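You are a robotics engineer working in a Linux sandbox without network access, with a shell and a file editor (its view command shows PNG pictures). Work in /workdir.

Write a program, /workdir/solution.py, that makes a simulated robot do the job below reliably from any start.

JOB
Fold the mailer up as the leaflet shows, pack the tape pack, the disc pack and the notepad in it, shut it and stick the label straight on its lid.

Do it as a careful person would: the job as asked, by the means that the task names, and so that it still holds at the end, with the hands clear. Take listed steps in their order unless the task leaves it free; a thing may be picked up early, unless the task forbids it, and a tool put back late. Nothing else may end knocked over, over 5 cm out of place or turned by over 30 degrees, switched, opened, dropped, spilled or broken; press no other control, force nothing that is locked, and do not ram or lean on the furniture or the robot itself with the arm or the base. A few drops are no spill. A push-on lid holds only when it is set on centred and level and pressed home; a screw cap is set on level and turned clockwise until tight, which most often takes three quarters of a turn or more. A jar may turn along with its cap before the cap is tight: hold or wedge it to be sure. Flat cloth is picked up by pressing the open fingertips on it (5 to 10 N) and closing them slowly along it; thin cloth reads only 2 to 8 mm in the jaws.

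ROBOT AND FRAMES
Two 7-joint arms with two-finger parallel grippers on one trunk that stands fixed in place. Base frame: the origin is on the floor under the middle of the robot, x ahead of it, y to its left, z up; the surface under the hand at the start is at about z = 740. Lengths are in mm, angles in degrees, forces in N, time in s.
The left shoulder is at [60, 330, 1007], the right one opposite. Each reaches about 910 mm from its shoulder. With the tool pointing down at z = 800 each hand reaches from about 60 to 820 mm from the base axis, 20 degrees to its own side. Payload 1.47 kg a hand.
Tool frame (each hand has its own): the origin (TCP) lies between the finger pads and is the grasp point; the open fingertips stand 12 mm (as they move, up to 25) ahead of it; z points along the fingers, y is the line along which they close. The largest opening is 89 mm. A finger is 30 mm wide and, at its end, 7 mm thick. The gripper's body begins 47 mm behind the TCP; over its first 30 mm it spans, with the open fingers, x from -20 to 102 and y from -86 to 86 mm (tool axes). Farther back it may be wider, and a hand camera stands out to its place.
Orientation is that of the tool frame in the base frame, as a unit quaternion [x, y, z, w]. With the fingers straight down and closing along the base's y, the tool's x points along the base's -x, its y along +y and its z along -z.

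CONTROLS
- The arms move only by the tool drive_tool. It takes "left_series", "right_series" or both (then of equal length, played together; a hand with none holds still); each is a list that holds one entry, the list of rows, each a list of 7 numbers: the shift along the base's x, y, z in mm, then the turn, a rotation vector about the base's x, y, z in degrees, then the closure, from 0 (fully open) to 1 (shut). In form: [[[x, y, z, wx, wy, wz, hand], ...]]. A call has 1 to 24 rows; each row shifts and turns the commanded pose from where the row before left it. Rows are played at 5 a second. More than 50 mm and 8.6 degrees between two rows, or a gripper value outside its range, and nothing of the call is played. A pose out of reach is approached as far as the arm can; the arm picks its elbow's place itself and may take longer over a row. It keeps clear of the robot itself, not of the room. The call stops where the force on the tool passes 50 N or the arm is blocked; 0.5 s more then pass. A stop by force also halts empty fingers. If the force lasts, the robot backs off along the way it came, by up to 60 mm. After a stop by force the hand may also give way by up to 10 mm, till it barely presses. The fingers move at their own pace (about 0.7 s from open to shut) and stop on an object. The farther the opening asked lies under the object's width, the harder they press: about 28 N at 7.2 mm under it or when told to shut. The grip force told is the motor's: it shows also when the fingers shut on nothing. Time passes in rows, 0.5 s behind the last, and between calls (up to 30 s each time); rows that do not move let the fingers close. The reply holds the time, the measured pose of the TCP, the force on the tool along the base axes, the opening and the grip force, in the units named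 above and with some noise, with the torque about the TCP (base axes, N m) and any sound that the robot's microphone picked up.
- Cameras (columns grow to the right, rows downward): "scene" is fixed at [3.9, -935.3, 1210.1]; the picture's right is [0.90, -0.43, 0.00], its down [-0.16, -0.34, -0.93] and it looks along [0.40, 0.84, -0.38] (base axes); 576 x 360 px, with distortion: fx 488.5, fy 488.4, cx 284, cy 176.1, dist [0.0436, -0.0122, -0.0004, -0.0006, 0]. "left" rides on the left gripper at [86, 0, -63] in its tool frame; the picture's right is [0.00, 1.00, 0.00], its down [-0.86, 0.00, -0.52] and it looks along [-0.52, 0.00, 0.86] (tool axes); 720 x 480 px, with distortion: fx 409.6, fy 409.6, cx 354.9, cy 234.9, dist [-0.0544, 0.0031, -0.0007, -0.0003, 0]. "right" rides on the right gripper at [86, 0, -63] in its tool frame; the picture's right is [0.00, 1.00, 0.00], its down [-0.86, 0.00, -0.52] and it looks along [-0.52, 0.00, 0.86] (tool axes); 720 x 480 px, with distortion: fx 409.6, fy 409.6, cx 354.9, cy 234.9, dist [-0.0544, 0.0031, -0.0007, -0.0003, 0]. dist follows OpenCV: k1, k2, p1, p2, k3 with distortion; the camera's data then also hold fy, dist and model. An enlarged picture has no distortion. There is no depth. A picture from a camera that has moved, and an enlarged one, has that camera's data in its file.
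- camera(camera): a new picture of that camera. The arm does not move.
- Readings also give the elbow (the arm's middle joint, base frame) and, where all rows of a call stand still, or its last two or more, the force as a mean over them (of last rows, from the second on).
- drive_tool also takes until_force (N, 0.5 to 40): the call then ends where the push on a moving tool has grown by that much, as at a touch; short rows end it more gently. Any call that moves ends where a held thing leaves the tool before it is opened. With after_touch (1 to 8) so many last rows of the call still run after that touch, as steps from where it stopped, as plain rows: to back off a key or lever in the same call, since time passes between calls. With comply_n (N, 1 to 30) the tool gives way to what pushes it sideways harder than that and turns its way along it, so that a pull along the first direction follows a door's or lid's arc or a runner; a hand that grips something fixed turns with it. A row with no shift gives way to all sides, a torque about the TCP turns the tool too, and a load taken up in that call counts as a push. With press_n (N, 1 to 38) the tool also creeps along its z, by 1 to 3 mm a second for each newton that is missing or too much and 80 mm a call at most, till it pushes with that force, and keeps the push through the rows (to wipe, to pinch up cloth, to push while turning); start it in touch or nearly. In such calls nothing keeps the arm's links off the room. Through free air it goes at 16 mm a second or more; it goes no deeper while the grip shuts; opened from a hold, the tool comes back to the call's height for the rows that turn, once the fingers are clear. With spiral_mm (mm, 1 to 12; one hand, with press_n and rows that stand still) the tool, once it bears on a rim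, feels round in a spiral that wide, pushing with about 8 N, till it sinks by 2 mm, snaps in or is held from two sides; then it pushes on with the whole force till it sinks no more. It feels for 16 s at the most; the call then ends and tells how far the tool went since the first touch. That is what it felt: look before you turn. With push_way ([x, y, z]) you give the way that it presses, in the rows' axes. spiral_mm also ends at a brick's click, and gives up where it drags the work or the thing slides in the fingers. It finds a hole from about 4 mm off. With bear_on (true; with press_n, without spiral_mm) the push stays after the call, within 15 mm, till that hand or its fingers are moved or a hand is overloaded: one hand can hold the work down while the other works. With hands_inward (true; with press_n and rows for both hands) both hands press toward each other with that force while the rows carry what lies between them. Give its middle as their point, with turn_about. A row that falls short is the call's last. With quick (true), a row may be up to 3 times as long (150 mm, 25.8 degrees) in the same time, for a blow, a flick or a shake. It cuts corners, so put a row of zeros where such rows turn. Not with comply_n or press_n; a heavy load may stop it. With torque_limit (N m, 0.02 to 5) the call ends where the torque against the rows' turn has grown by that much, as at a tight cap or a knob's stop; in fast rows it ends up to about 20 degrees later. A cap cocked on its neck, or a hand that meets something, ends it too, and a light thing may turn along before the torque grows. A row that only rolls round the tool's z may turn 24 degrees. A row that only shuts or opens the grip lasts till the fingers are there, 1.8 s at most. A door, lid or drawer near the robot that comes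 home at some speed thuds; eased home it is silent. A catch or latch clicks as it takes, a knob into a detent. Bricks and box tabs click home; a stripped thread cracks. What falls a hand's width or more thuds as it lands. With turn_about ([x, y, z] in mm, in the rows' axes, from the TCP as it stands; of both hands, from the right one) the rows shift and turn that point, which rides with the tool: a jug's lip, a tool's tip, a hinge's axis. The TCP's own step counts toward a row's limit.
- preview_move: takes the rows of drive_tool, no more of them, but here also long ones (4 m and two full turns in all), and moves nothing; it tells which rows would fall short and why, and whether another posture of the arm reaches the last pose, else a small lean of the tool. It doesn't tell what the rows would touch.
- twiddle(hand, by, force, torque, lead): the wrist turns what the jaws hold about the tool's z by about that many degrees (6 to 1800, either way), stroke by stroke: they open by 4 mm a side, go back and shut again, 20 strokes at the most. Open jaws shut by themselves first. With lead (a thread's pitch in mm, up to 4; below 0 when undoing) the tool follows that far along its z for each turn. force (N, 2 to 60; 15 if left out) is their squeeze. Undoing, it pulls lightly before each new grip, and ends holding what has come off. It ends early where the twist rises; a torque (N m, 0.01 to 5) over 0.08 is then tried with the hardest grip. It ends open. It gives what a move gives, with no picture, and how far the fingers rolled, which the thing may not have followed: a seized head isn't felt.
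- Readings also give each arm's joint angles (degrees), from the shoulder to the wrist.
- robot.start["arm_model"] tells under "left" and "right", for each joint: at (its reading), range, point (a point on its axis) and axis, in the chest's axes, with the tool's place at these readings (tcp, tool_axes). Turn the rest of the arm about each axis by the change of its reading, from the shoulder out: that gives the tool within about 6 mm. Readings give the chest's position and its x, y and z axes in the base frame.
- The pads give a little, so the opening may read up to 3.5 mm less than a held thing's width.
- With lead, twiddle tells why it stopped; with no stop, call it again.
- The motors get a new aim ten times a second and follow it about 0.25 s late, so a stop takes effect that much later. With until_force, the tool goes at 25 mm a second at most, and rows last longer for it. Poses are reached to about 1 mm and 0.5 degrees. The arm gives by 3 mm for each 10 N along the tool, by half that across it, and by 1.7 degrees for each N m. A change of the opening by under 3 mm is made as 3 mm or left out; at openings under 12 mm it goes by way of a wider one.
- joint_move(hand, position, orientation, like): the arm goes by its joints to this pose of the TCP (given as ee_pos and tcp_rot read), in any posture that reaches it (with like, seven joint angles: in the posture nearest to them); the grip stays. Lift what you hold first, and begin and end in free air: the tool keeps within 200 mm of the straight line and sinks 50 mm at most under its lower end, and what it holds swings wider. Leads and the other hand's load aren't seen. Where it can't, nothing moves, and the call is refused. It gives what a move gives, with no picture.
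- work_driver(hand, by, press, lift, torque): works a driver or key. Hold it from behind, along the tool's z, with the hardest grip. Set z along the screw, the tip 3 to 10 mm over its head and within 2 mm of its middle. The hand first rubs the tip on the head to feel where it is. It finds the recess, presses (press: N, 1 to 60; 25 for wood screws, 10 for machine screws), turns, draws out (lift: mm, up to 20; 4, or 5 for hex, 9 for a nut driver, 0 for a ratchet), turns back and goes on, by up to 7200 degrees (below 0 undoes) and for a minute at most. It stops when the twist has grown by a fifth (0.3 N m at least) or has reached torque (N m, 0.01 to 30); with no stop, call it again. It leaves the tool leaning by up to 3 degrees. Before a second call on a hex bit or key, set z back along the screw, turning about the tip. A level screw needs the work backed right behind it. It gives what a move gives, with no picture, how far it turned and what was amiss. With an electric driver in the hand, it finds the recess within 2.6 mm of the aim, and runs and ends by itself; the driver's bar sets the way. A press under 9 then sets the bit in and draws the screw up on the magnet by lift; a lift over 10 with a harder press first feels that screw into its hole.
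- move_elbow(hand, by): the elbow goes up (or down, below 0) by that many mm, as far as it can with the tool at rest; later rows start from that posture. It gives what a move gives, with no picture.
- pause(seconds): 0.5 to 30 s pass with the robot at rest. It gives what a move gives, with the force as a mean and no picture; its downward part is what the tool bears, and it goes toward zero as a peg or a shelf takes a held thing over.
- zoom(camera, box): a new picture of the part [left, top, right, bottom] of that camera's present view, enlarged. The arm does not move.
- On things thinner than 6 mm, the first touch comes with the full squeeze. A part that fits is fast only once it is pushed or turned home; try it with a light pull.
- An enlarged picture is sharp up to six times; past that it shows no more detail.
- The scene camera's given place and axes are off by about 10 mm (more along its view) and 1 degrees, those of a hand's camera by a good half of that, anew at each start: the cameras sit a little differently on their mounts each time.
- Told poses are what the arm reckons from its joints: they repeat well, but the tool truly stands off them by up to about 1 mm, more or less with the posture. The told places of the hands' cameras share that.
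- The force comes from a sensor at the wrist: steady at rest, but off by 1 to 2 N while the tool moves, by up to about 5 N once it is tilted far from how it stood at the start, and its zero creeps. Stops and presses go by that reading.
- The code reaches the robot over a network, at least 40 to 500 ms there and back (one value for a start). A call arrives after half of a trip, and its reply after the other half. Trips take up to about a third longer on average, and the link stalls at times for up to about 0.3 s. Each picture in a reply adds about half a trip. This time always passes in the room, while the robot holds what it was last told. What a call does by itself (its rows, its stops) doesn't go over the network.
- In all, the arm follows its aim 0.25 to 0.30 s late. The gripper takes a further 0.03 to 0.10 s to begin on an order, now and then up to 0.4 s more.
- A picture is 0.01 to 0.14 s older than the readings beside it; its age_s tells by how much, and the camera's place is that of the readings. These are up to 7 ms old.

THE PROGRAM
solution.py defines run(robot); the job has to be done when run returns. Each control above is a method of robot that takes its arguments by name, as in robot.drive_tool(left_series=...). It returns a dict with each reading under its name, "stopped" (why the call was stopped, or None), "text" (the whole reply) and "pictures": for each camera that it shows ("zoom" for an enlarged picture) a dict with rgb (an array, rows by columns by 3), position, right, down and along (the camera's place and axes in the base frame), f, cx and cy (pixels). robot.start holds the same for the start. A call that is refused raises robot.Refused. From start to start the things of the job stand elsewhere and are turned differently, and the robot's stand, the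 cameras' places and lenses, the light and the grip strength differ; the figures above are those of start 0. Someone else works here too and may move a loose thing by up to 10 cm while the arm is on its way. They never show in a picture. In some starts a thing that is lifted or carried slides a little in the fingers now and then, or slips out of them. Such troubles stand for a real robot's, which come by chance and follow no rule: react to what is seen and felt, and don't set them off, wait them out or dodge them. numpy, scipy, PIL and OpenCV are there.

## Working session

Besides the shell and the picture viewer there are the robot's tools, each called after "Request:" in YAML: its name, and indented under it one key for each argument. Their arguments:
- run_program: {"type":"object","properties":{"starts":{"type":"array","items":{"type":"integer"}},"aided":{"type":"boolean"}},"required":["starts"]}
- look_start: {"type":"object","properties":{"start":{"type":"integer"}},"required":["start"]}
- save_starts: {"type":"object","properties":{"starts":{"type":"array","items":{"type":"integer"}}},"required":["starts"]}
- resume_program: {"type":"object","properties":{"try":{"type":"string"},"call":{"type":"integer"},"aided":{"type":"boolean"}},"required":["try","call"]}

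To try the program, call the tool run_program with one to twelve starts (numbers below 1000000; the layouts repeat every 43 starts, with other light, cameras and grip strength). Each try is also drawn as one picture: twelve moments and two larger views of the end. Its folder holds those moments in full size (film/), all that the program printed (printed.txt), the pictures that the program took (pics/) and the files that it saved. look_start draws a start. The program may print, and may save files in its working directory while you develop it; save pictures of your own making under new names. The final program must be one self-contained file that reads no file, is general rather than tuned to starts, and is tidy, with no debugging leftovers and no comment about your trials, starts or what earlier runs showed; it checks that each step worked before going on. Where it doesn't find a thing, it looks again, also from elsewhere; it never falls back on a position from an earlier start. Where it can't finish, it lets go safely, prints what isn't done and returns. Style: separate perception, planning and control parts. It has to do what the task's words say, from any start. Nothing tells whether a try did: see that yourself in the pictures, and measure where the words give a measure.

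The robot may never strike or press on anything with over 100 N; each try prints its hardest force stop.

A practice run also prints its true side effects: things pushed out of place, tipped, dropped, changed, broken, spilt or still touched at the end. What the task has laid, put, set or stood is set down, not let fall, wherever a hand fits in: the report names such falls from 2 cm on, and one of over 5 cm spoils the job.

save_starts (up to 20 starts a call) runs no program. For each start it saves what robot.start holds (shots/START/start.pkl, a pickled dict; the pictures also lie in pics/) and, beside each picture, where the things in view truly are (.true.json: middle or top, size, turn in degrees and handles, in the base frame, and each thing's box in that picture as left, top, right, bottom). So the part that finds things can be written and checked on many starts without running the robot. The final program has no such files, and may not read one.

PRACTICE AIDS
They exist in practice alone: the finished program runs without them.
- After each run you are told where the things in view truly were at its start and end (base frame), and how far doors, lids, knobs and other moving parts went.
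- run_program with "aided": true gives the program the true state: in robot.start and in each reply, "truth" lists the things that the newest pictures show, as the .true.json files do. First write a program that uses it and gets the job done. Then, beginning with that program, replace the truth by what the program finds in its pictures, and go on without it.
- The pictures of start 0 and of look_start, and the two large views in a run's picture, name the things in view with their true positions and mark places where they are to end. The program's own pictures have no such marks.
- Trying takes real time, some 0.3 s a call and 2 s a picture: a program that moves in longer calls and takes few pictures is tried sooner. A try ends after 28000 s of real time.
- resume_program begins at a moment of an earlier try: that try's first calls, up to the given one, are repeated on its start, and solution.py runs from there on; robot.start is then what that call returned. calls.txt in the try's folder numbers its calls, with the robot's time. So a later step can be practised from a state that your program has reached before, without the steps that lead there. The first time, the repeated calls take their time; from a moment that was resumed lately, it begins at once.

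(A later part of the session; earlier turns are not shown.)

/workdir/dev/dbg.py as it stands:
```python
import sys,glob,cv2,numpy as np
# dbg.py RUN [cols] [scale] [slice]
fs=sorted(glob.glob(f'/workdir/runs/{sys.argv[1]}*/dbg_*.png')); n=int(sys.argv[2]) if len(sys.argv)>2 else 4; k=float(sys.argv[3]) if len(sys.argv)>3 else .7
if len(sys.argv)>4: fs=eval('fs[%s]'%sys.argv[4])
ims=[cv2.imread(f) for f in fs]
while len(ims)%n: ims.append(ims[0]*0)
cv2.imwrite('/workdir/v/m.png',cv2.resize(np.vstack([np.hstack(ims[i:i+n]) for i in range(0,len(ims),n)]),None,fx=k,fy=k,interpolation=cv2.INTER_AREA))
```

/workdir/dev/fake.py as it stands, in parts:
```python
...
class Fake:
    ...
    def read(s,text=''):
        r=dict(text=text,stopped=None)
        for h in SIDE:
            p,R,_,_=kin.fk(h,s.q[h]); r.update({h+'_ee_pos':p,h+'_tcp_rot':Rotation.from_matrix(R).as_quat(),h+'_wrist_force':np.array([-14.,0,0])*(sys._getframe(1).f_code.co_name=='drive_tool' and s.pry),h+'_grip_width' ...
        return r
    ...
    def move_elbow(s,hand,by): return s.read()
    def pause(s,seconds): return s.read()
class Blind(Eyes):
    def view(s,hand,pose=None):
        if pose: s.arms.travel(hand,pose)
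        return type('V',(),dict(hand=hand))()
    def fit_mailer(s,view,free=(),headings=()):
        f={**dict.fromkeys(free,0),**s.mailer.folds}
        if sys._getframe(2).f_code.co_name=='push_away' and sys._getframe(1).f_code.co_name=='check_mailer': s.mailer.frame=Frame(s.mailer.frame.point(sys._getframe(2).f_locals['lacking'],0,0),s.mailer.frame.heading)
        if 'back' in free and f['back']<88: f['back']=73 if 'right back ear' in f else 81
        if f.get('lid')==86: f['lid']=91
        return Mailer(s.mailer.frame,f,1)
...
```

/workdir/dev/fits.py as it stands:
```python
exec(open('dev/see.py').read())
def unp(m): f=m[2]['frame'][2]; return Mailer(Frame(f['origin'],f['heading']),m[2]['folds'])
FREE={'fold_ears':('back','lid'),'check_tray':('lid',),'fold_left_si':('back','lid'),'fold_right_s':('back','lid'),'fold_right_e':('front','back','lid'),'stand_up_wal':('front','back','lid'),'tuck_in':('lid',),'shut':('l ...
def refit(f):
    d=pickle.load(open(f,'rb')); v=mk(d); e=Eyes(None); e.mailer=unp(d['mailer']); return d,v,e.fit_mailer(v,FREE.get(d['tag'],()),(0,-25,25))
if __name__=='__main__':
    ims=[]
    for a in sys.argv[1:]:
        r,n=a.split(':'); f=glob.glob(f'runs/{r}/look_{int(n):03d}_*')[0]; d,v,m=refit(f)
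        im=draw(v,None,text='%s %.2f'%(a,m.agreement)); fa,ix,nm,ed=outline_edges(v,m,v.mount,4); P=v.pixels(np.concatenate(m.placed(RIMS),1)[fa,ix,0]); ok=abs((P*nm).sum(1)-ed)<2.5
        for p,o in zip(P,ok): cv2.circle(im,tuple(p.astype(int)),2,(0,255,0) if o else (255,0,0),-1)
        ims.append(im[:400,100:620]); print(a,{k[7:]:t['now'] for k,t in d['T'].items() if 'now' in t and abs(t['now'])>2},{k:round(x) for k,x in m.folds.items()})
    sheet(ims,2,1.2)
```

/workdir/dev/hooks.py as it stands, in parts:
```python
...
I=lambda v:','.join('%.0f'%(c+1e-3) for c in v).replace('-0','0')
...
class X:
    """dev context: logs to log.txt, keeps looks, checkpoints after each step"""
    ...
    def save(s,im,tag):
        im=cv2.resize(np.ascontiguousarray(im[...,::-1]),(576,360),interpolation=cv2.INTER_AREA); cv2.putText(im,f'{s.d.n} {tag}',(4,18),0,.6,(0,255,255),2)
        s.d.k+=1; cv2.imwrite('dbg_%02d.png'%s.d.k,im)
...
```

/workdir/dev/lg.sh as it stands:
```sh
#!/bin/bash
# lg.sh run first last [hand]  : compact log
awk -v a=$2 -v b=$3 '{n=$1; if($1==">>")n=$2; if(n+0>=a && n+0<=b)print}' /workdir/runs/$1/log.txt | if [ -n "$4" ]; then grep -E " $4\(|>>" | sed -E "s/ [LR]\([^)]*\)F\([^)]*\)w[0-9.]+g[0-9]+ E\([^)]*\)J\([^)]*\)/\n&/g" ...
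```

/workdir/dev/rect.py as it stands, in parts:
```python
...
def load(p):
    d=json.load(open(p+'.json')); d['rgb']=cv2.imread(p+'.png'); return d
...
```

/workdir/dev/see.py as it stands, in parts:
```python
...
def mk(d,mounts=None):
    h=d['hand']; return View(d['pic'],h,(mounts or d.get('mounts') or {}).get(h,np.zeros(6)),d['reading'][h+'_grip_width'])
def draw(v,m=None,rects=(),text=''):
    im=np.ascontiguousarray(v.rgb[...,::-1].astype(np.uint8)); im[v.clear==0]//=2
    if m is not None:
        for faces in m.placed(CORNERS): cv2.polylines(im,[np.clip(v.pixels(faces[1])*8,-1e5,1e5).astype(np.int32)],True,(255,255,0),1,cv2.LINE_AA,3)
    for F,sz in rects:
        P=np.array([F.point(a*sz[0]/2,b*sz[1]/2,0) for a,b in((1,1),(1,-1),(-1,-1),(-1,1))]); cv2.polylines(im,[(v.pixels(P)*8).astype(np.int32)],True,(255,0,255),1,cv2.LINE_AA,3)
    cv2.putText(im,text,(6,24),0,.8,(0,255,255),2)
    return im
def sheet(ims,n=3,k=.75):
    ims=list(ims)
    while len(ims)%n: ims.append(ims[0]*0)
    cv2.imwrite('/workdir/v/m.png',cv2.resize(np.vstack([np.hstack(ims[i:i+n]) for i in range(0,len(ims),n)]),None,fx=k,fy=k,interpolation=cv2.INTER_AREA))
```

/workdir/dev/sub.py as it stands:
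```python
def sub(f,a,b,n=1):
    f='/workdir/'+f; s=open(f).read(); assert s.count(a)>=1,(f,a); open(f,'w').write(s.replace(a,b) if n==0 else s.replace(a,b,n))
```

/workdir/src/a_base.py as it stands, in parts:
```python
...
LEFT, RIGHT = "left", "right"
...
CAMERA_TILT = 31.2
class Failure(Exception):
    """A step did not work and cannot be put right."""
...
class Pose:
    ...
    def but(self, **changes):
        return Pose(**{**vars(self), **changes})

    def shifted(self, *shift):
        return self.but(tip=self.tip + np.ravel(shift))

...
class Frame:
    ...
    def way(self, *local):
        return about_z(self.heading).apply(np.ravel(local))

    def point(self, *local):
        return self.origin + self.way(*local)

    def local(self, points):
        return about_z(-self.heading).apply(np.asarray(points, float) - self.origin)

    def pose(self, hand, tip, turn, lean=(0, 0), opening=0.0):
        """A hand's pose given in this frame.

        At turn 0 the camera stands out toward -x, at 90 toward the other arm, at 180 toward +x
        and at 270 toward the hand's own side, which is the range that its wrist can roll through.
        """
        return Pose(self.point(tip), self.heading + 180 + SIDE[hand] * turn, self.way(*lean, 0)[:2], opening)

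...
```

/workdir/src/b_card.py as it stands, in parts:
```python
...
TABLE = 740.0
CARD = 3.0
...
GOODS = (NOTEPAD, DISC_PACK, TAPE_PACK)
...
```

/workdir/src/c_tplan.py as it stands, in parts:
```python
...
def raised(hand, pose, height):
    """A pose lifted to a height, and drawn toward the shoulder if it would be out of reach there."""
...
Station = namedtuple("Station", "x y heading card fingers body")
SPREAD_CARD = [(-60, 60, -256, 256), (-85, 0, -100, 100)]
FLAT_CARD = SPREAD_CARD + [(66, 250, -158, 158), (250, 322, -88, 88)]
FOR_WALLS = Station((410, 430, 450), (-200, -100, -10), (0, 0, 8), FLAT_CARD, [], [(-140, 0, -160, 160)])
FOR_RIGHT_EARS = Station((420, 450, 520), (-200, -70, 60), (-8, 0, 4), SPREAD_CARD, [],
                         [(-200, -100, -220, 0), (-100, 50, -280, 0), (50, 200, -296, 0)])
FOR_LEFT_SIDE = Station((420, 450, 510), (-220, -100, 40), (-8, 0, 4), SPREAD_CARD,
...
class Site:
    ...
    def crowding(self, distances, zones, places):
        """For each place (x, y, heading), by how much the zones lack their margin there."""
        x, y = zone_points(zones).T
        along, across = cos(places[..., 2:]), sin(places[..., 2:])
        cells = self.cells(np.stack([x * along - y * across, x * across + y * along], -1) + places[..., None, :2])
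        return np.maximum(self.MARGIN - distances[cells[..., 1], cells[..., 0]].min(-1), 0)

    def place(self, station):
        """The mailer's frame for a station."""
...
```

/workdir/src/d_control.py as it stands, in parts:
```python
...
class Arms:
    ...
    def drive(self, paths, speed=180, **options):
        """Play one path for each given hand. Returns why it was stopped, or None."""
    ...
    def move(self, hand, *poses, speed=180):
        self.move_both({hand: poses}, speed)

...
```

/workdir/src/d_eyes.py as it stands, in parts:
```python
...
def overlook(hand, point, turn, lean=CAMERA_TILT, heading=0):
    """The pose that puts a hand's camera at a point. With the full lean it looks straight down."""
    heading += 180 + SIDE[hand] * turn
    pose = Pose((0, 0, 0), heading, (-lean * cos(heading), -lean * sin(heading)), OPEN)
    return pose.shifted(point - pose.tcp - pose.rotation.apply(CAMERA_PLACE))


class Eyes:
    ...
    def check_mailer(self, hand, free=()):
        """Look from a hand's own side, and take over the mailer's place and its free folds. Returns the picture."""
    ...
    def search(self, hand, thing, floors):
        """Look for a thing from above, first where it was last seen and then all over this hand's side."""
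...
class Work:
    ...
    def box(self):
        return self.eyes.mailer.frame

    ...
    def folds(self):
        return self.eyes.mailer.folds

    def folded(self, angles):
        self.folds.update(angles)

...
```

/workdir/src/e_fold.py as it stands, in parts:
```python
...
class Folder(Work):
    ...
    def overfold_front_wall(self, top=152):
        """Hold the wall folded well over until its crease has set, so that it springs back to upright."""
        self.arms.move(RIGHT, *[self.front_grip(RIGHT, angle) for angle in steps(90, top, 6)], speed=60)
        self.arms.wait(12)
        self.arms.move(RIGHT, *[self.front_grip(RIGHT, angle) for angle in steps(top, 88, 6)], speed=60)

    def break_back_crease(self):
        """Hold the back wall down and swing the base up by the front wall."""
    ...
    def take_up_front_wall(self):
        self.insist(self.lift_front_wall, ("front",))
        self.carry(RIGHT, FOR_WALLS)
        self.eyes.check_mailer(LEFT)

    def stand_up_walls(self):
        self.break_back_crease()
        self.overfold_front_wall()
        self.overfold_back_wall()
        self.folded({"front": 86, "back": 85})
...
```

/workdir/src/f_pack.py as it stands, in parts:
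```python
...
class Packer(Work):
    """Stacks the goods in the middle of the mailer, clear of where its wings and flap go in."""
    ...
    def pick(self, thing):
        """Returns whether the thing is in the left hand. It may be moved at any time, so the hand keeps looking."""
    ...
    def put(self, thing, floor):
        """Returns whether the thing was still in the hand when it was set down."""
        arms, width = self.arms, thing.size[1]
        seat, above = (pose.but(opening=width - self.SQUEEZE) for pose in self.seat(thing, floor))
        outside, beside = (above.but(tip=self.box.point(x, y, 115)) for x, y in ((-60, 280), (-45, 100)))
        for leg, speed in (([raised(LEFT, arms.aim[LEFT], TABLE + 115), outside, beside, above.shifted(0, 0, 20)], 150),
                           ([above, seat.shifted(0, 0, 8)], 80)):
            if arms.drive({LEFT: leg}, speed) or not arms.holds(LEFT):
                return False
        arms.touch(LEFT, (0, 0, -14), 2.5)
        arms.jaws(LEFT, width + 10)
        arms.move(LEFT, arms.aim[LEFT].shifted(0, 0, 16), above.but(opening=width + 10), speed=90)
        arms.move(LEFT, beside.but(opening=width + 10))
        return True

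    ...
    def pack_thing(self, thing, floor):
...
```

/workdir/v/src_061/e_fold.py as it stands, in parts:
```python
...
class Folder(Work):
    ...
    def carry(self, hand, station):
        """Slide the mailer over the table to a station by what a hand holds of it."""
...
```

```bash
cd /workdir; W=230 bash dev/lg.sh 084_start157 234 256; echo; W=230 bash dev/lg.sh 084_start161 234 256; python3 dev/rep.py 084 | grep -v "elbow max" | cut -c1-200
```

```text
234 check_tray* L(10,113,316)F(-1,0,1)w62.4g0 E(130,287,1293)J(25,6,11,92,-1,82,126)  
235 check_tray L(10,114,324)F(-1,0,1)w88.8g0 E(133,286,1292)J(24,6,11,91,-1,83,126)  
236 SEE check_tray ag 0.97 err [0.9 0.2] -0.4 moved 0,0 lid -1/-0
236 SPOT is_packed notepad (array([-1.9, -0.2]), '-0.5')
237 pick* L(-47,328,315)F(-1,1,0)w88.8g0 E(9,328,1300)J(7,-20,9,120,-7,82,-76)  M(1,0,1) -0 t0
238 pick L(-47,330,186)F(-1,0,1)w73.9g0 E(25,326,1303)J(8,-17,9,138,-8,61,-73)  
239 SPOT pick disc pack (array([ 0.2, -1.5]), '0.5')
240 pick L(-45,359,54)F(-1,1,1)w73.9g0 E(101,321,1302)J(4,-2,7,148,-16,36,-69)  
241 CONF disc pack ('0.87', array([0.5, 0.5, 0. ]))
242 pick L(-43,358,40)F(-1,0,1)w73.9g0 E(116,320,1299)J(4,1,7,148,-18,34,-67)  
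243 pick L(-44,358,19)F(-1,1,1)w73.9g0 E(133,319,1295)J(4,4,6,149,-22,30,-63)  
244 pick L(-44,358,19)F(-1,0,1)w49.6g9 E(133,319,1295)J(4,4,6,149,-22,30,-63)  
245 pick L(-45,359,42)F(-1,0,0)w49.6g9 E(106,320,1301)J(4,-1,7,149,-18,35,-67)  
   >> 246 stopped in row 24 (left hand): the held thing left the tool; the commanded pose is now the measured one
246 put L(-34,74,114)F(-1,0,1)w46.4g0 E(128,275,1292)J(33,7,11,127,-13,40,-127)  
247 pack_thing L(-34,74,114)F(-1,0,1)w66.4g0 E(128,275,1292)J(33,7,11,127,-13,40,-127)  
248 pack_thing L(-35,75,178)F(-1,1,1)w66.4g0 E(104,290,1299)J(32,2,12,122,-9,49,-130)  
249 check_tray L(-34,74,311)F(-1,1,1)w66.4g0 E(85,301,1302)J(32,-3,12,105,-6,70,-133)  
250 check_tray* L(11,114,317)F(-1,0,1)w66.4g0 E(130,285,1293)J(28,6,7,92,-1,82,126)  
251 check_tray L(10,114,325)F(-1,0,1)w88.8g0 E(129,286,1293)J(28,6,7,92,-1,82,125)  
252 SEE check_tray ag 0.93 err [1.1 0.6] -0.5 moved 0,0 lid -1/-0
252 SPOT is_packed disc pack None
253 is_packed* L(-35,70,310)F(-1,0,1)w88.8g0 E(76,314,1304)J(26,-6,8,112,20,63,-63)  M(1,1,1) -0 t0
254 is_packed L(-34,69,299)F(-1,0,0)w88.8g0 E(79,312,1304)J(26,-5,8,113,20,62,-63)  
255 SPOT is_packed disc pack None
256 is_packed L(-34,71,311)F(-1,1,1)w88.8g0 E(76,314,1304)J(26,-6,8,112,20,63,-63)  

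234 SPOT pick disc pack (array([-1.6, -0.6]), '0.5')
235 pick L(-27,403,53)F(0,0,-1)w73.5g0 E(115,327,1300)J(-3,0,6,146,-18,35,-75)  
236 CONF disc pack ('0.88', array([0.5, 0. , 0. ]))
237 pick L(-27,402,39)F(0,0,-1)w73.5g0 E(126,328,1297)J(-3,3,5,147,-19,32,-75)  
238 pick L(-27,402,19)F(0,0,-1)w73.5g0 E(144,330,1292)J(-3,6,5,147,-23,29,-71)  
239 pick L(-27,402,19)F(0,0,-1)w49.2g13 E(144,330,1293)J(-3,6,5,147,-23,29,-71)  
240 pick L(-27,403,42)F(0,0,-1)w49.2g13 E(118,328,1299)J(-3,1,5,146,-19,34,-75)  
   >> 241 heard: thud | stopped in row 24 (left hand): the held thing left the tool; the commanded pose is now the measured one
241 put L(-42,94,114)F(0,0,-1)w45.9g0 E(114,288,1297)J(25,3,17,131,-13,39,-129)  
242 pack_thing L(-42,94,114)F(0,0,-1)w66.0g0 E(114,288,1297)J(25,3,17,131,-12,39,-129)  
243 pack_thing L(-43,94,177)F(0,0,-1)w66.0g0 E(87,300,1302)J(25,-3,17,127,-8,48,-133)  
244 check_tray L(-43,94,310)F(0,0,-1)w66.0g0 E(65,311,1304)J(25,-7,17,110,-5,70,-137)  
245 check_tray* L(10,114,317)F(0,0,-1)w66.0g0 E(130,291,1294)J(20,6,15,92,-1,82,125)  
246 check_tray L(10,114,325)F(0,0,0)w88.8g0 E(130,291,1294)J(20,6,15,92,-1,82,125)  
247 SEE check_tray ag 0.98 err [0.7 0.1] -0.3 moved 0,0 lid -0/0
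247 SPOT is_packed disc pack None
248 is_packed* L(-43,89,310)F(0,0,0)w88.8g0 E(57,321,1305)J(21,-10,11,116,21,65,-66)  
249 is_packed L(-43,89,299)F(0,0,0)w88.8g0 E(60,320,1304)J(21,-9,11,117,21,64,-67)  
250 SPOT is_packed disc pack (array([-1.2, -0.7]), '0.0')
251 pick L(-43,88,311)F(0,0,0)w88.8g0 E(57,321,1305)J(21,-10,11,116,21,64,-66)  
252 pick* L(-18,144,315)F(0,0,0)w88.8g0 E(130,295,1294)J(18,5,12,93,4,90,32)  
253 pick L(-20,144,178)F(0,0,-1)w74.1g0 E(144,291,1290)J(18,8,13,111,4,69,31)  
254 SPOT pick disc pack (array([-0.2, -0.2]), '0.0')
   >> 255 stopped in row 5 (left hand): the force on the tool passed its limit at 50 N (the readings are from after the stop); the commanded pose is now the measured one
255 pick L(-36,141,97)F(0,0,-2)w74.1g0 E(150,286,1287)J(19,10,13,124,3,52,33)  M(-7,-9,1) 2 t0
start129 ag>=0.83 err<=3.2 87/87 83/83 80/81 74/75 87/87 74/75 74/75 74/74 72/72 89/90 82/86 84/92 | label (array([0.9, 0.1]), '0.0') | ['CK 10 401 t 907.7 box 468,-69 0']
     27 SPOT take_stock label None
     >> 335 stopped in row 3 (right hand): the held thing left the tool; the commanded pose is now the measured one
start130 ag>=0.85 err<=4.6 86/86 83/83 79/81 74/75 87/87 74/75 74/74 73/73 71/72 89/90 82/87 84/92 | el (array([-0. , -0.6]), '-0.5') | ['CK 10 401 t 850.7 box 474,-76 0']
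     27 SPOT take_stock label None
     38 SEE lift_front_w ag 1.00 err [-2.7  3.1] 0.8 moved 2,-3
     40 SEE lift_front_w ag 1.00 err [-3.2  3.3] 0.8 moved 3,-3
     42 SEE lift_front_w ag 1.00 err [-3.1  2.7] 0.7 moved 3,-2
     104 SEE fold_ears ag 0.87 err [ 3.8 -2. ] 0.3 moved -3,-1 back 79/81 lid 2/-0
     186 SEE fold_right_s ag 0.90 err [ 3.8 -1.1] 0.2 moved -1,2 back 89/90 lid 1/0
     331 SEE tuck_in ag 0.95 err [ 4.2 -0. ] 0.7 moved -2,-2 lid 82/87
     >> 335 stopped in row 3 (right hand): the held thing left the tool; the commanded pose is now the measured one
start134 ag>=0.84 err<=3.3 84/84 83/83 79/80 76/76 87/87 76/76 75/76 75/75 72/72 89/90 82/86 84/92 | el (array([-1.5,  0. ]), '-0.5') | ['CK 10 406 t 841.1 box 469,-71 0']
     27 SPOT take_stock label None
     >> 340 stopped in row 3 (right hand): the held thing left the tool; the commanded pose is now the measured one
start135 ag>=0.85 err<=3.4 87/87 82/82 80/80 73/73 87/87 73/73 73/73 72/72 71/71 89/90 82/85 83/92 | bel (array([ 1.4, -0.4]), '0.0') | ['CK 10 415 t 816.9 box 471,-69 0']
     27 SPOT take_stock label None
     46 SEE push_away ag 1.00 err [-2.4 -0.4] 0.5 moved 20,0
start152 ag>=0.86 err<=2.0 84/84 83/83 77/78 74/74 87/87 74/74 73/74 75/75 72/72 89/90 82/86 83/92 | bel (array([-0.5,  0.9]), '0.5') | ['CK 10 400 t 907.2 box 468,-71 -1']
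     27 SPOT take_stock label None
     >> 321 stopped in row 15 (right hand): the held thing left the tool; the commanded pose is now the measured one
start154 ag>=0.86 err<=4.1 85/85 82/82 76/76 73/73 87/87 73/73 72/73 74/74 72/72 90/91 83/86 84/92 | bel (array([-2.3, -0.3]), '0.5') | ['CK 10 409 t 782.6 box 468,-70 1']
     27 SPOT take_stock label None
     62 SEE take_up_fron ag 0.86 err [4.1 0.3] -0.4 moved -3,1
     236 CONF disc pack None
     >> 343 stopped in row 3 (right hand): the held thing left the tool; the commanded pose is now the measured one
start155 ag>=0.84 err<=3.0 88/88 82/82 79/80 73/73 87/87 73/73 72/73 73/73 71/71 89/90 81/85 84/92 | abel (array([1.9, 1.2]), '-0.5') | ['CK 10 415 t 788.4 box 467,-70 -0']
     27 SPOT take_stock label None
     46 SEE push_away ag 1.00 err [-1.4 -2.6] -0.0 moved 14,1
start156 ag>=0.86 err<=1.2  | [] | ['CK 1 62 t 110.5 box 410,-13 4']
     27 SPOT take_stock tape pack None
     27 SPOT take_stock tape pack None
     27 SPOT take_stock tape pack None
     27 SPOT take_stock tape pack None
     27 SPOT take_stock label None
     FAILED the left hand has no hold of the lid
start157 ag>=0.85 err<=2.1 85/85 82/82 76/77 73/73 87/87 73/73 73/73 73/73 72/72 89/90 | [] | ['CK 6 216 t 452.0 box 470,-73 0']
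     27 SPOT take_stock label None
     >> 246 stopped in row 24 (left hand): the held thing left the tool; the commanded pose is now the measured one
     252 SPOT is_packed disc pack None
     255 SPOT is_packed disc pack None
     259 SPOT is_packed disc pack None
     263 SPOT is_packed disc pack None
     267 SPOT is_packed disc pack None
     271 SPOT is_packed disc pack None
     275 SPOT is_packed disc pack None
     279 SPOT is_packed disc pack None
     FAILED the disc pack was not found
start160 ag>=0.85 err<=2.4 85/84 83/83 79/79 73/73 87/87 73/73 73/73 74/74 72/72 88/90 83/85 84/92 | bel (array([ 0.3, -1. ]), '0.0') | ['CK 10 434 t 858.1 box 470,-71 1']
     27 SPOT take_stock label None
     >> 221 stopped in row 5 (left hand): the held thing left the tool; the commanded pose is now the measured one
     227 SPOT is_packed notepad None
     >> 280 stopped in row 3 (left hand): the held thing left the tool; the commanded pose is now the measured one
     >> 368 stopped in row 3 (right hand): the held thing left the tool; the commanded pose is now the measured one
start161 ag>=0.84 err<=2.3 86/86 82/83 79/80 73/73 87/87 73/73 73/73 74/74 72/72 89/90 | [] | ['CK 6 211 t 475.7 box 472,-63 0']
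     27 SPOT take_stock tape pack None
     27 SPOT take_stock tape pack None
     27 SPOT take_stock tape pack None
     27 SPOT take_stock tape pack None
     27 SPOT take_stock label None
     >> 241 heard: thud | stopped in row 24 (left hand): the held thing left the tool; the commanded pose is now the measured one
     247 SPOT is_packed disc pack None
     >> 255 stopped in row 5 (left hand): the force on the tool passed its limit at 50 N (the readings are from after the stop); the commanded pose is now the measured one
     FAILED a move was stopped in row 5 (left hand): the force on the tool passed its limit at 50 N (the readings are from after the stop); the commanded pose is now the measured one
start162 ag>=0.86 err<=2.2 88/88 82/82 78/78 74/75 87/87 74/75 73/74 72/72 71/71 88/90 83/86 84/92 | bel (array([ 0.7, -1.2]), '0.5') | ['CK 10 412 t 819.6 box 470,-70 0']
     27 SPOT take_stock label None
     236 CONF disc pack None
     >> 343 stopped in row 3 (right hand): the held thing left the tool; the commanded pose is now the measured one
```

```bash
cd /workdir; ls runs/084_start156 runs/084_start156/film runs/084_start157/film; python3 - <<'E'
import sys; sys.argv=['x']
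exec(open('dev/fits.py').read().split("if __name__")[0])
ims=[]
for f in (glob.glob('runs/084_start156/look_062*')[0],glob.glob('runs/084_start156/look_004*')[0]):
    d=pickle.load(open(f,'rb')); ims.append(draw(mk(d),text=f[-22:]))
im=cv2.imread(glob.glob('runs/084_start156/dbg_*')[0]); ims.append(cv2.resize(im,(720,480)))
fs=sorted(glob.glob('runs/084_start156/film/*')); print(fs)
ims.append(cv2.resize(cv2.imread(fs[-1]),(720,480)))
sheet(ims,2,1)
E
```

```text
runs/084_start156:
calls.txt
ck_0.pkl
ck_1.pkl
dbg_01.png
film
film.png
log.txt
look_004_take_stock.pkl
look_006_take_stock.pkl
look_009_take_stock.pkl
look_012_take_stock.pkl
look_016_take_stock.pkl
look_020_take_stock.pkl
look_023_take_stock.pkl
look_027_take_stock.pkl
look_031_take_stock.pkl
look_038_lift_front_w.pkl
look_040_lift_front_w.pkl
look_042_lift_front_w.pkl
look_062_take_up_fron.pkl
pics
printed.txt
rec.pkl
solution.py

runs/084_start156/film:
00_0s.png
01_14s.png
02_26s.png
03_38s.png
04_54s.png
05_70s.png
06_82s.png
07_95s.png
08_109s.png
09_123s.png
10_149s.png
11_162s.png

runs/084_start157/film:
00_0s.png
01_26s.png
02_52s.png
03_84s.png
04_107s.png
05_146s.png
06_188s.png
07_238s.png
08_297s.png
09_395s.png
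10_493s.png
11_576s.png
['runs/084_start156/film/00_0s.png', 'runs/084_start156/film/01_14s.png', 'runs/084_start156/film/02_26s.png', 'runs/084_start156/film/03_38s.png', 'runs/084_start156/film/04_54s.png', 'runs/084_start156/film/05_70s.png', 'runs/084_start156/film/06_82s.png', 'runs/084_start156/film/07_95s.png', 'runs/084_start156/film/08_109s.png', 'runs/084_start156/film/09_123s.png', 'runs/084_start156/film/10_149s.png', 'runs/084_start156/film/11_162s.png']
```

View /workdir/v/m.png

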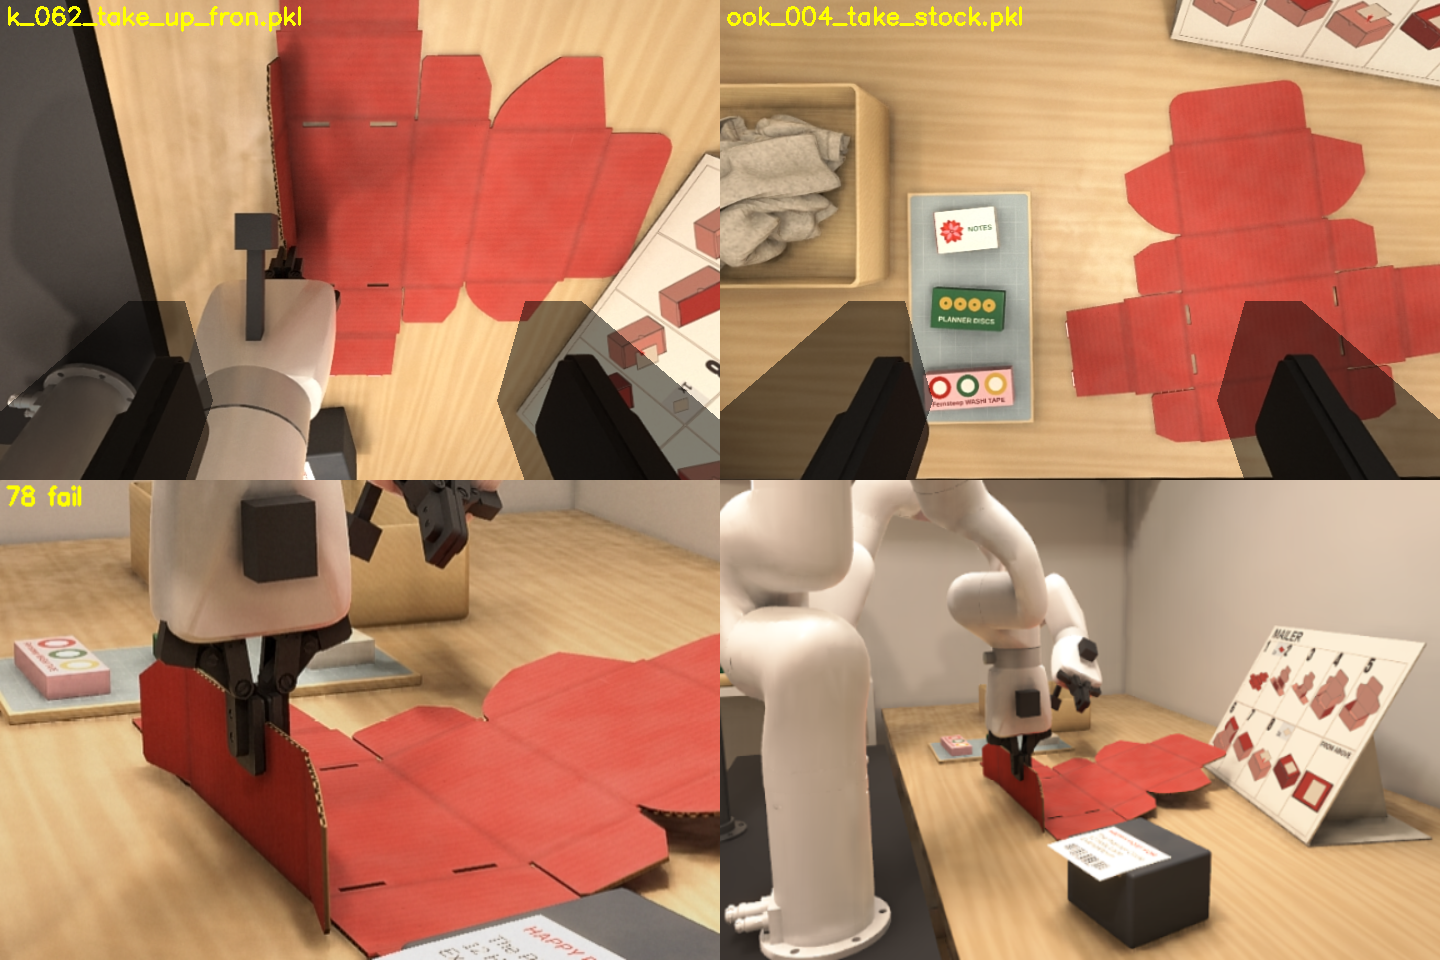

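```bash
cd /workdir; cat > dev/sites.py <<'E'
exec(open('dev/see.py').read())
import re as _re
def sites():
    out={}
    for f in sorted(glob.glob('/workdir/runs/0[6-9]*/ck_0.pkl')):
        n=int(_re.search(r'start(\d+)',f).group(1)); st=pickle.load(open(f,'rb'))['site'][2]
        if 'edge' not in st: continue
        s=object.__new__(Site); s.__dict__.update(st); out[n%43]=(n,s)
    return dict(sorted(out.items()))
def clear(s,zones,fr,d=None):
    s.MARGIN=200; v=200-s.crowding(s.from_any if d is None else d,zones,np.array([[*fr.origin[:2],fr.heading]]))[0]; del s.MARGIN; return v
if __name__=='__main__':
    for k,(n,s) in sites().items():
        a=s.place(FOR_WALLS); b=s.place(FOR_WALLS._replace(x=(360,430,450)))
        print(k,n,'edge',s.edge,a.origin[:2],a.heading,'lid %.0f side %.0f'%(clear(s,FLAT_CARD[2:],a),clear(s,SPREAD_CARD,a)),'|',b.origin[:2],b.heading,'lid %.0f side %.0f'%(clear(s,FLAT_CARD[2:],b),clear(s,SPREAD_CARD,b)))
E
python3 dev/sites.py; grep -h "overfold_fro R" runs/08[34]*/log.txt | grep -o "B=[0-9]*" | tr '\n' ' '; grep -h "break_back_c R(-6" runs/08[34]*/log.txt | grep -o "B=[0-9]*" | tr '\n' ' '
```

```text
0 129 edge 180.0 [ 410. -125.] 0.0 lid 12 side 39 | [ 400. -125.] 0.0 lid 20 side 38
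1 130 edge 224.0 [ 430. -115.] 0.0 lid 58 side 20 | [ 430. -115.] 0.0 lid 58 side 20
2 88 edge 180.0 [ 410. -120.] 0.0 lid 20 side 22 | [ 410. -120.] 0.0 lid 20 side 22
3 132 edge 180.0 [ 430. -110.] 0.0 lid 40 side 20 | [ 430. -110.] 0.0 lid 40 side 20
4 4 edge 328.0 [ 430. -100.] 0.0 lid 92 side 21 | [ 430. -100.] 0.0 lid 92 side 21
5 134 edge 276.0 [ 430. -100.] 0.0 lid 140 side 32 | [ 430. -100.] 0.0 lid 140 side 32
6 135 edge 228.0 [ 420. -100.] 0.0 lid 24 side 29 | [ 420. -100.] 0.0 lid 24 side 29
7 50 edge 376.0 [ 450. -100.] 0.0 lid 105 side 29 | [ 450. -100.] 0.0 lid 105 side 29
8 94 edge 280.0 [ 430. -180.] 0.0 lid 116 side 20 | [ 430. -180.] 0.0 lid 116 side 20
9 95 edge 176.0 [ 410. -100.] 0.0 lid -20 side -8 | [370. -70.] 0.0 lid 24 side 20
10 96 edge 228.0 [ 430. -160.] 0.0 lid 92 side 20 | [ 430. -160.] 0.0 lid 92 side 20
11 97 edge 180.0 [ 410. -145.] 8.0 lid 8 side 20 | [370. -70.] 0.0 lid 24 side 20
12 98 edge 228.0 [420. -55.] 0.0 lid 28 side 20 | [420. -55.] 0.0 lid 28 side 20
13 56 edge 216.0 [ 430. -170.] 0.0 lid 56 side 20 | [ 430. -170.] 0.0 lid 56 side 20
14 100 edge 180.0 [ 430. -105.] 0.0 lid 20 side 20 | [ 430. -105.] 0.0 lid 20 side 20
15 101 edge 280.0 [ 430. -175.] 0.0 lid 132 side 24 | [ 430. -175.] 0.0 lid 132 side 24
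16 102 edge 180.0 [ 420. -100.] 8.0 lid 13 side 16 | [ 420. -100.] 8.0 lid 13 side 16
17 103 edge 280.0 [430. -75.] 0.0 lid 112 side 20 | [430. -75.] 0.0 lid 112 side 20
18 104 edge 328.0 [430. -65.] 0.0 lid 92 side 24 | [430. -65.] 0.0 lid 92 side 24
19 105 edge 332.0 [ 430. -100.] 0.0 lid 68 side 20 | [ 430. -100.] 0.0 lid 68 side 20
20 106 edge 232.0 [ 430. -115.] 0.0 lid 62 side 20 | [ 430. -115.] 0.0 lid 62 side 20
21 107 edge 316.0 [430. -35.] 0.0 lid 126 side 20 | [430. -35.] 0.0 lid 126 side 20
22 108 edge 328.0 [430. -60.] 0.0 lid 102 side 22 | [430. -60.] 0.0 lid 102 side 22
23 152 edge 276.0 [430. -55.] 0.0 lid 126 side 20 | [430. -55.] 0.0 lid 126 side 20
24 110 edge 228.0 [420. -85.] 0.0 lid 30 side 20 | [420. -85.] 0.0 lid 30 side 20
25 154 edge 176.0 [410. -15.] 4.0 lid 8 side 8 | [390. -50.] 0.0 lid 20 side 24
26 155 edge 180.0 [ 420. -100.] 0.0 lid 20 side 44 | [ 420. -100.] 0.0 lid 20 side 44
27 156 edge 180.0 [410. -10.] 4.0 lid -9 side 20 | [380. -40.] 0.0 lid 20 side 40
28 157 edge 228.0 [420. -65.] 0.0 lid 21 side 23 | [420. -65.] 0.0 lid 21 side 23
29 72 edge 180.0 [ 410. -105.] 0.0 lid 16 side 16 | [ 400. -110.] 0.0 lid 24 side 23
30 73 edge 276.0 [ 430. -110.] 0.0 lid 108 side 20 | [ 430. -110.] 0.0 lid 108 side 20
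31 160 edge 280.0 [430. -65.] 0.0 lid 68 side 25 | [430. -65.] 0.0 lid 68 side 25
32 161 edge 228.0 [420. -35.] 0.0 lid 20 side 20 | [420. -35.] 0.0 lid 20 side 20
33 162 edge 264.0 [ 430. -100.] 0.0 lid 124 side 44 | [ 430. -100.] 0.0 lid 124 side 44
35 78 edge 228.0 [430. -30.] 0.0 lid 96 side 20 | [430. -30.] 0.0 lid 96 side 20
36 79 edge 280.0 [430. -10.] 0.0 lid 100 side 20 | [430. -10.] 0.0 lid 100 side 20
37 123 edge 180.0 [ 430. -125.] 0.0 lid 32 side 20 | [ 430. -125.] 0.0 lid 32 side 20
39 125 edge 180.0 [420. -75.] 4.0 lid 20 side 18 | [420. -75.] 4.0 lid 20 side 18
40 83 edge 228.0 [420. -20.] 0.0 lid 48 side 20 | [420. -20.] 0.0 lid 48 side 20
B=35 B=35 B=31 B=36 B=36 B=12 B=14 B=37 B=37 B=37 B=37 B=37 B=37 B=37 B=37 B=28 B=38 B=37 B=37 B=38 B=37 B=36 B=37 B=37 B=36 B=36 B=3 B=37 B=36 B=37 B=37 
```

```bash
cd /workdir; python3 - <<'E'
exec(open('dev/sub.py').read())
sub('src/c_tplan.py','''FLAT_CARD = SPREAD_CARD + [(66, 250, -158, 158), (250, 322, -88, 88)]
FOR_WALLS = Station((410, 430, 450), (-200, -100, -10), (0, 0, 8), FLAT_CARD, [], [(-140, 0, -160, 160)])
''','''FLAT_CARD = SPREAD_CARD + [(66, 250, -158, 158), (250, 322, -88, 88)]
FOR_BACK_CREASE = Station((360, 430, 450), (-200, -100, -10), (0, 0, 8), FLAT_CARD, [], [(-140, 0, -160, 160)])
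FOR_WALLS = FOR_BACK_CREASE._replace(x=(410, 430, 450), card=SPREAD_CARD + [(66, 220, -158, 158)])
''')
sub('src/e_fold.py','''        self.carry(RIGHT, FOR_WALLS)
        self.eyes.check_mailer(LEFT)

    def stand_up_walls(self):
        self.break_back_crease()
        self.overfold_front_wall()
''','''        self.carry(RIGHT, FOR_BACK_CREASE)
        self.eyes.check_mailer(LEFT)

    def take_up_back_wall(self):
        for _ in range(3):
            self.break_back_crease()
            self.folded({"back": 37})
            self.eyes.check_mailer(LEFT, ("back",))
            if self.folds["back"] > 27:
                return
        raise Failure("the back wall does not come up")

    def stand_up_walls(self):
        self.take_up_back_wall()
        self.arms.move(LEFT, self.box.pose(LEFT, (116, 240, 170), 225, (12, 32)))
        self.carry(RIGHT, FOR_WALLS)
        self.overfold_front_wall()
''')
sub('src/f_pack.py','''        outside, beside = (above.but(tip=self.box.point(x, y, 115)) for x, y in ((-60, 280), (-45, 100)))
        for leg, speed in (([raised(LEFT, arms.aim[LEFT], TABLE + 115), outside, beside, above.shifted(0, 0, 20)], 150),
                           ([above, seat.shifted(0, 0, 8)], 80)):
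''','''        outside, beside = above.but(tip=self.box.point(-50, 280, 90)), above.shifted(self.box.way(0, 200, 0))
        for leg, speed in (([raised(LEFT, arms.aim[LEFT], TABLE + 90), outside], 150), ([beside, above], 200),
                           ([seat.shifted(0, 0, 8)], 80)):
''')
sub('src/f_pack.py','''        arms.move(LEFT, beside.but(opening=width + 10))
''','''        arms.move(LEFT, above.but(tip=self.box.point(-45, 100, 115), opening=width + 10))
''')
sub('dev/fake.py',"if 'back' in free and f['back']<88","if 'back' in free and 40<f['back']<88")
sub('dev/fake.py',"    def pause(s,seconds)","    def pause(s,seconds)")
E
cat > dev/exp_drop.py <<'E'
def run(robot):
    x=X(robot,resume=('084_start157','6')); a,e=x.arms,x.eyes; P=Packer(a,e,x.site)
    ys=eval(open('/workdir/v/par.txt').read()); floor=CARD
    for thing,y in zip(GOODS,ys):
        if y is None: P.pack_thing(thing,floor); floor+=thing.size[2]; continue
        assert P.pick(thing); w=thing.size[1]
        seat,above=(p.but(opening=w-4) for p in P.seat(thing,floor))
        a.move(LEFT,raised(LEFT,a.aim[LEFT],TABLE+90),above.but(tip=P.box.point(-50,280,90)),speed=150)
        at=lambda y,o=0:above.shifted(P.box.way(0,y,0)).but(opening=w-4+o)
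        a.drive({LEFT:[at(y+80),at(y+40),at(y,14),at(y-40,14)]},200)
        v=e.view(LEFT,overlook(LEFT,P.box.point(-30,110,330),90,CAMERA_TILT)); x.save(v.rgb.astype(np.uint8),f'{thing.name} {y}')
        t=x.d.T[thing.name]; print(thing.name,y,I(P.box.local(t['centre'])),{k:v for k,v in t.items() if k in('yaw','tilt')})
E
echo "(110,130,110)" > v/par.txt; python3 dev/build.py dev/exp_drop.py; OMP_NUM_THREADS=1 OPENBLAS_NUM_THREADS=1 python3 dev/fake.py
```

```text
fold_ear L j4 1 21:0
lift_front_wal L lim4 1 22:6
lift_front_wal L miss 1 22:508
lift_front_wal* L sweep 1 22:132
overfold_back_ L j4 3 40:4 36:1 32:0
pick L j4 3 0:2 2:0 9:0
push_away* L sweep 2 29:136 3:131
raise_side L lim7 3 40:6 32:1 12:0
take_stock* L j3 1 4:13
take_stock* L sink 1 4:133
take_stock* L sweep 1 4:147
take_wall* L sink 1 16:26
```

Request:
resume_program:
  try: "084_start157"
  call: 216
  aided: true

```text
start 157: the program ran to its end; ended at 533 s after 47 calls; force stops 0; side effects: none; picture: runs/085_start157/film.png
truly, at the start (base frame, mm): mailer middle [394.0, -74.0, 741.0], turned -119.0 degrees; tape pack middle [323.0, 288.0, 756.0], turned -87.0 degrees; mailer inside top [398.0, -76.0, 743.0], turned -119.0 degrees; disc pack middle [423.0, 289.0, 756.0], turned -94.0 degrees; notepad middle [523.0, 289.0, 756.0], turned -85.0 degrees; label middle [345.0, -400.0, 815.0], turned -110.0 degrees; mailer back wall middle [480.0, -122.0, 741.0], turned to -0.0 degrees (shut 90.0, open 0.0); mailer right back ear middle [417.0, -233.0, 741.0], turned to 0.0 degrees (shut 90.0, open 0.0); mailer lid middle [565.0, -168.0, 741.0], turned to -0.0 degrees (shut 90.0, open 0.0); mailer right outer wall middle [327.0, -197.0, 741.0], turned to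 0.0 degrees (shut 90.0, open 0.0); mailer right lid wing middle [507.0, -273.0, 741.0], turned to 0.0 degrees (shut 90.0, open 0.0); mailer left back ear middle [541.0, -9.0, 741.0], turned to 0.0 degrees (shut 90.0, open 0.0); mailer right wall top middle [308.0, -232.0, 741.0], turned to 0.0 degrees (shut 90.0, open 0.0); mailer front wall middle [309.0, -27.0, 741.0], turned to 0.0 degrees (shut 90.0, open 0.0); mailer left outer wall middle [462.0, 48.0, 741.0], turned to 0.0 degrees (shut 90.0, open 0.0); mailer left lid wing middle [622.0, -64.0, 741.0], turned to 0.0 degrees (shut 90.0, open 0.0)
truly, at the end (base frame, mm): mailer middle [477.0, -123.0, 741.0], turned -86.0 degrees; tape pack middle [436.0, 89.0, 781.0], turned -90.0 degrees; mailer inside top [481.0, -123.0, 743.0], turned -86.0 degrees; disc pack middle [466.0, 78.0, 765.0], turned -180.0 degrees; notepad middle [468.0, 75.0, 748.0], turned -179.0 degrees; label middle [345.0, -400.0, 815.0], turned -110.0 degrees; mailer left lid wing middle [531.0, 0.0, 875.0], turned to 1.3 degrees (shut 90.0, open 0.0); mailer left wall top middle [471.0, -23.0, 815.0], turned to 89.0 degrees (shut 90.0, open 0.0); mailer left outer wall middle [471.0, -20.0, 778.0], turned to 89.6 degrees (shut 90.0, open 0.0); mailer tuck flap middle [540.0, -119.0, 967.0], turned to -0.0 degrees (shut 90.0, open 0.0); mailer lid middle [539.0, -119.0, 874.0], turned to -0.2 degrees (shut 90.0, open 0.0); mailer front wall middle [416.0, -127.0, 778.0], turned to 89.3 degrees (shut 90.0, open 0.0); mailer right lid wing middle [547.0, -238.0, 875.0], turned to -0.8 degrees (shut 90.0, open 0.0); mailer back wall middle [539.0, -119.0, 778.0], turned to 89.9 degrees (shut 90.0, open 0.0); label feeder middle [380.0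, -412.0, 777.0], turned -110.0 degrees; goods board middle [423.0, 289.0, 744.0], turned -90.0 degrees
truly, parts that move: mailer back wall turns from 90 (shut) to 0 (open) degrees: -0 at the start, -0 to 144.8 on the way, 89.9 at the end; mailer right back ear turns from 90 (shut) to 0 (open) degrees: 0 at the start, -6.9 to 148.3 on the way, 89.6 at the end; mailer lid turns from 90 (shut) to 0 (open) degrees: -0 at the start, -1 to 10.9 on the way, -0.2 at the end; mailer right outer wall turns from 90 (shut) to 0 (open) degrees: 0 at the start, 0 to 90 on the way, 89.6 at the end; mailer right lid wing turns from 90 (shut) to 0 (open) degrees: 0 at the start, -1.9 to 0.1 on the way, -0.8 at the end; mailer left back ear turns from 90 (shut) to 0 (open) degrees: 0 at the start, -19.5 to 146.9 on the way, 89.6 at the end; mailer right wall top turns from 90 (shut) to 0 (open) degrees: 0 at the start, 0 to 97.9 on the way, 91.5 at the end; mailer front wall turns from 90 (shut) to 0 (open) degrees: 0 at the start, 0 to 150.2 on the way, 89.3 at the end
notepad 110 -1,148,8 {'yaw': -179.0, 'tilt': 0}
disc pack 130 -3,151,25 {'yaw': -180.0, 'tilt': 0}
tape pack 110 -33,162,41 {'yaw': -90.0, 'tilt': 0}
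```

```bash
cd /workdir
W=200 bash dev/lg.sh 085_start157 216 265 | cut -c1-175; python3 dev/dbg.py 085_start157 3 0.8
```

```text
217 pick* L(57,329,315)F(-1,0,1)w88.8g0 E(116,317,1299)J(2,1,12,99,-10,84,-69) B=90 F=89 lBE=90 lFE=90 lIW=90 lOW=90 lWT=89 rBE=90 rFE=90 rIW=88 rOW=90 rWT=92 M(1,1,1) -0 t0
218 pick L(57,330,186)F(-1,0,1)w75.5g0 E(131,317,1296)J(2,4,12,116,-12,64,-66)  
219 SPOT pick notepad (array([ 0.6, -1. ]), '0.5')
220 pick L(57,359,55)F(-1,0,1)w75.5g0 E(186,321,1277)J(1,15,9,126,-18,43,-62)  
221 CONF notepad ('0.63', array([-0. , -0.5,  0. ]))
222 pick L(56,359,39)F(-1,0,1)w75.5g0 E(194,321,1272)J(1,17,8,127,-19,41,-61)  
223 pick L(56,359,19)F(-1,0,1)w75.5g0 E(208,321,1265)J(1,20,8,126,-20,39,-60)  
224 pick L(57,358,19)F(-1,0,1)w52.0g17 E(207,321,1266)J(1,20,8,127,-19,38,-61)  
225 pick L(55,360,42)F(-1,0,0)w52.0g17 E(190,321,1274)J(1,16,9,126,-18,43,-62)  
226 run L(-51,280,90)F(-1,0,0)w52.0g17 E(41,322,1304)J(9,-13,12,154,-1,30,-157)  
   >> 227 heard: thud
227 run L(-4,71,91)F(-1,0,0)w62.4g0 E(168,270,1278)J(20,15,22,122,-20,38,-123)  
228 run L(-4,69,309)F(-1,0,1)w62.4g0 E(110,290,1298)J(18,2,25,100,-8,71,-134)  
229 run* L(-30,139,302)F(-1,0,0)w62.4g0 E(31,323,1303)J(7,-15,12,124,36,65,-85)  
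230 run L(-30,145,221)F(-1,0,1)w88.8g0 E(55,319,1304)J(9,-10,13,133,41,53,-92)  
232 pick L(-29,145,310)F(0,0,1)w88.8g0 E(31,324,1303)J(8,-15,11,124,36,65,-84)  
233 pick* L(-47,329,315)F(-1,1,1)w88.8g0 E(6,328,1300)J(7,-20,9,121,-7,82,-77)  
234 pick L(-46,330,187)F(-1,0,1)w73.9g0 E(27,326,1303)J(7,-16,10,137,-8,61,-73)  
235 SPOT pick disc pack (array([ 0.2, -1.5]), '0.5')
236 pick L(-44,360,53)F(-1,1,1)w73.9g0 E(103,320,1301)J(4,-2,7,148,-16,36,-69)  
237 CONF disc pack ('0.87', array([0.5, 0. , 0. ]))
238 pick L(-45,359,39)F(-1,0,1)w73.9g0 E(115,320,1299)J(4,1,7,149,-18,33,-67)  
239 pick L(-44,358,20)F(-1,1,1)w73.9g0 E(133,319,1295)J(4,4,7,149,-21,30,-65)  
240 pick L(-44,358,20)F(-1,1,1)w49.6g9 E(133,319,1295)J(4,4,7,149,-21,30,-65)  
241 pick L(-43,360,43)F(-1,1,0)w49.6g9 E(107,320,1301)J(4,-1,7,148,-17,35,-69)  
242 run L(-50,280,90)F(-1,0,0)w49.6g9 E(45,336,1304)J(20,-13,0,155,-7,29,-153)  
243 run L(-4,90,90)F(-1,0,1)w60.0g0 E(152,266,1283)J(30,12,10,125,-14,36,-129)  
244 run L(-4,91,310)F(-1,1,0)w60.0g0 E(96,298,1301)J(29,-1,12,103,-6,70,-137)  
245 run* L(-30,140,303)F(-1,0,1)w60.0g0 E(33,325,1303)J(10,-15,10,123,36,65,-84)  
246 run L(-30,145,220)F(-1,0,1)w88.8g0 E(55,321,1304)J(11,-11,11,133,40,52,-92)  
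248 pick L(-29,145,310)F(-1,0,0)w88.8g0 E(33,326,1303)J(10,-15,9,123,35,65,-84)  
249 pick* L(-144,360,317)F(-1,0,0)w88.8g0 E(-99,302,1257)J(-6,-43,11,135,7,87,-86)  
250 pick L(-145,361,188)F(-1,0,1)w68.8g0 E(-98,303,1258)J(-5,-42,13,155,9,67,-86)  
251 SPOT pick tape pack (array([ 0.1, -0.8]), '0.5')
252 pick L(-144,361,53)F(-1,0,1)w68.8g0 E(-13,310,1295)J(-4,-24,16,169,12,35,-85)  
253 CONF tape pack ('0.77', array([0.5, 0.5, 0. ]))
254 pick L(-143,360,38)F(-1,0,1)w68.8g0 E(7,311,1299)J(-4,-20,17,169,11,31,-85)  
255 pick L(-144,360,19)F(-1,0,1)w68.8g0 E(36,312,1303)J(-5,-15,17,169,10,26,-84)  
256 pick L(-144,360,19)F(-1,0,1)w44.5g9 E(36,312,1303)J(-5,-15,17,169,10,26,-84)  
257 pick L(-143,360,44)F(-1,1,0)w44.5g9 E(-5,307,1297)J(-6,-23,18,168,13,35,-86)  
258 run L(-51,281,90)F(-1,1,0)w44.5g9 E(68,309,1304)J(-5,-8,24,146,5,42,-74)  
259 run L(-32,71,63)F(-1,1,1)w54.7g0 E(196,274,1266)J(12,20,31,119,-14,45,-38)  M(7,-51,1) 4 t0
260 run L(-32,69,310)F(-1,0,1)w54.7g0 E(127,289,1294)J(9,6,34,94,-3,81,-46)  
261 run* L(-29,139,301)F(-1,0,1)w54.7g0 E(32,323,1303)J(8,-15,12,123,36,65,-84)  
262 run L(-30,144,221)F(-1,0,1)w88.8g0 E(54,320,1304)J(9,-11,12,133,41,53,-92)  
```

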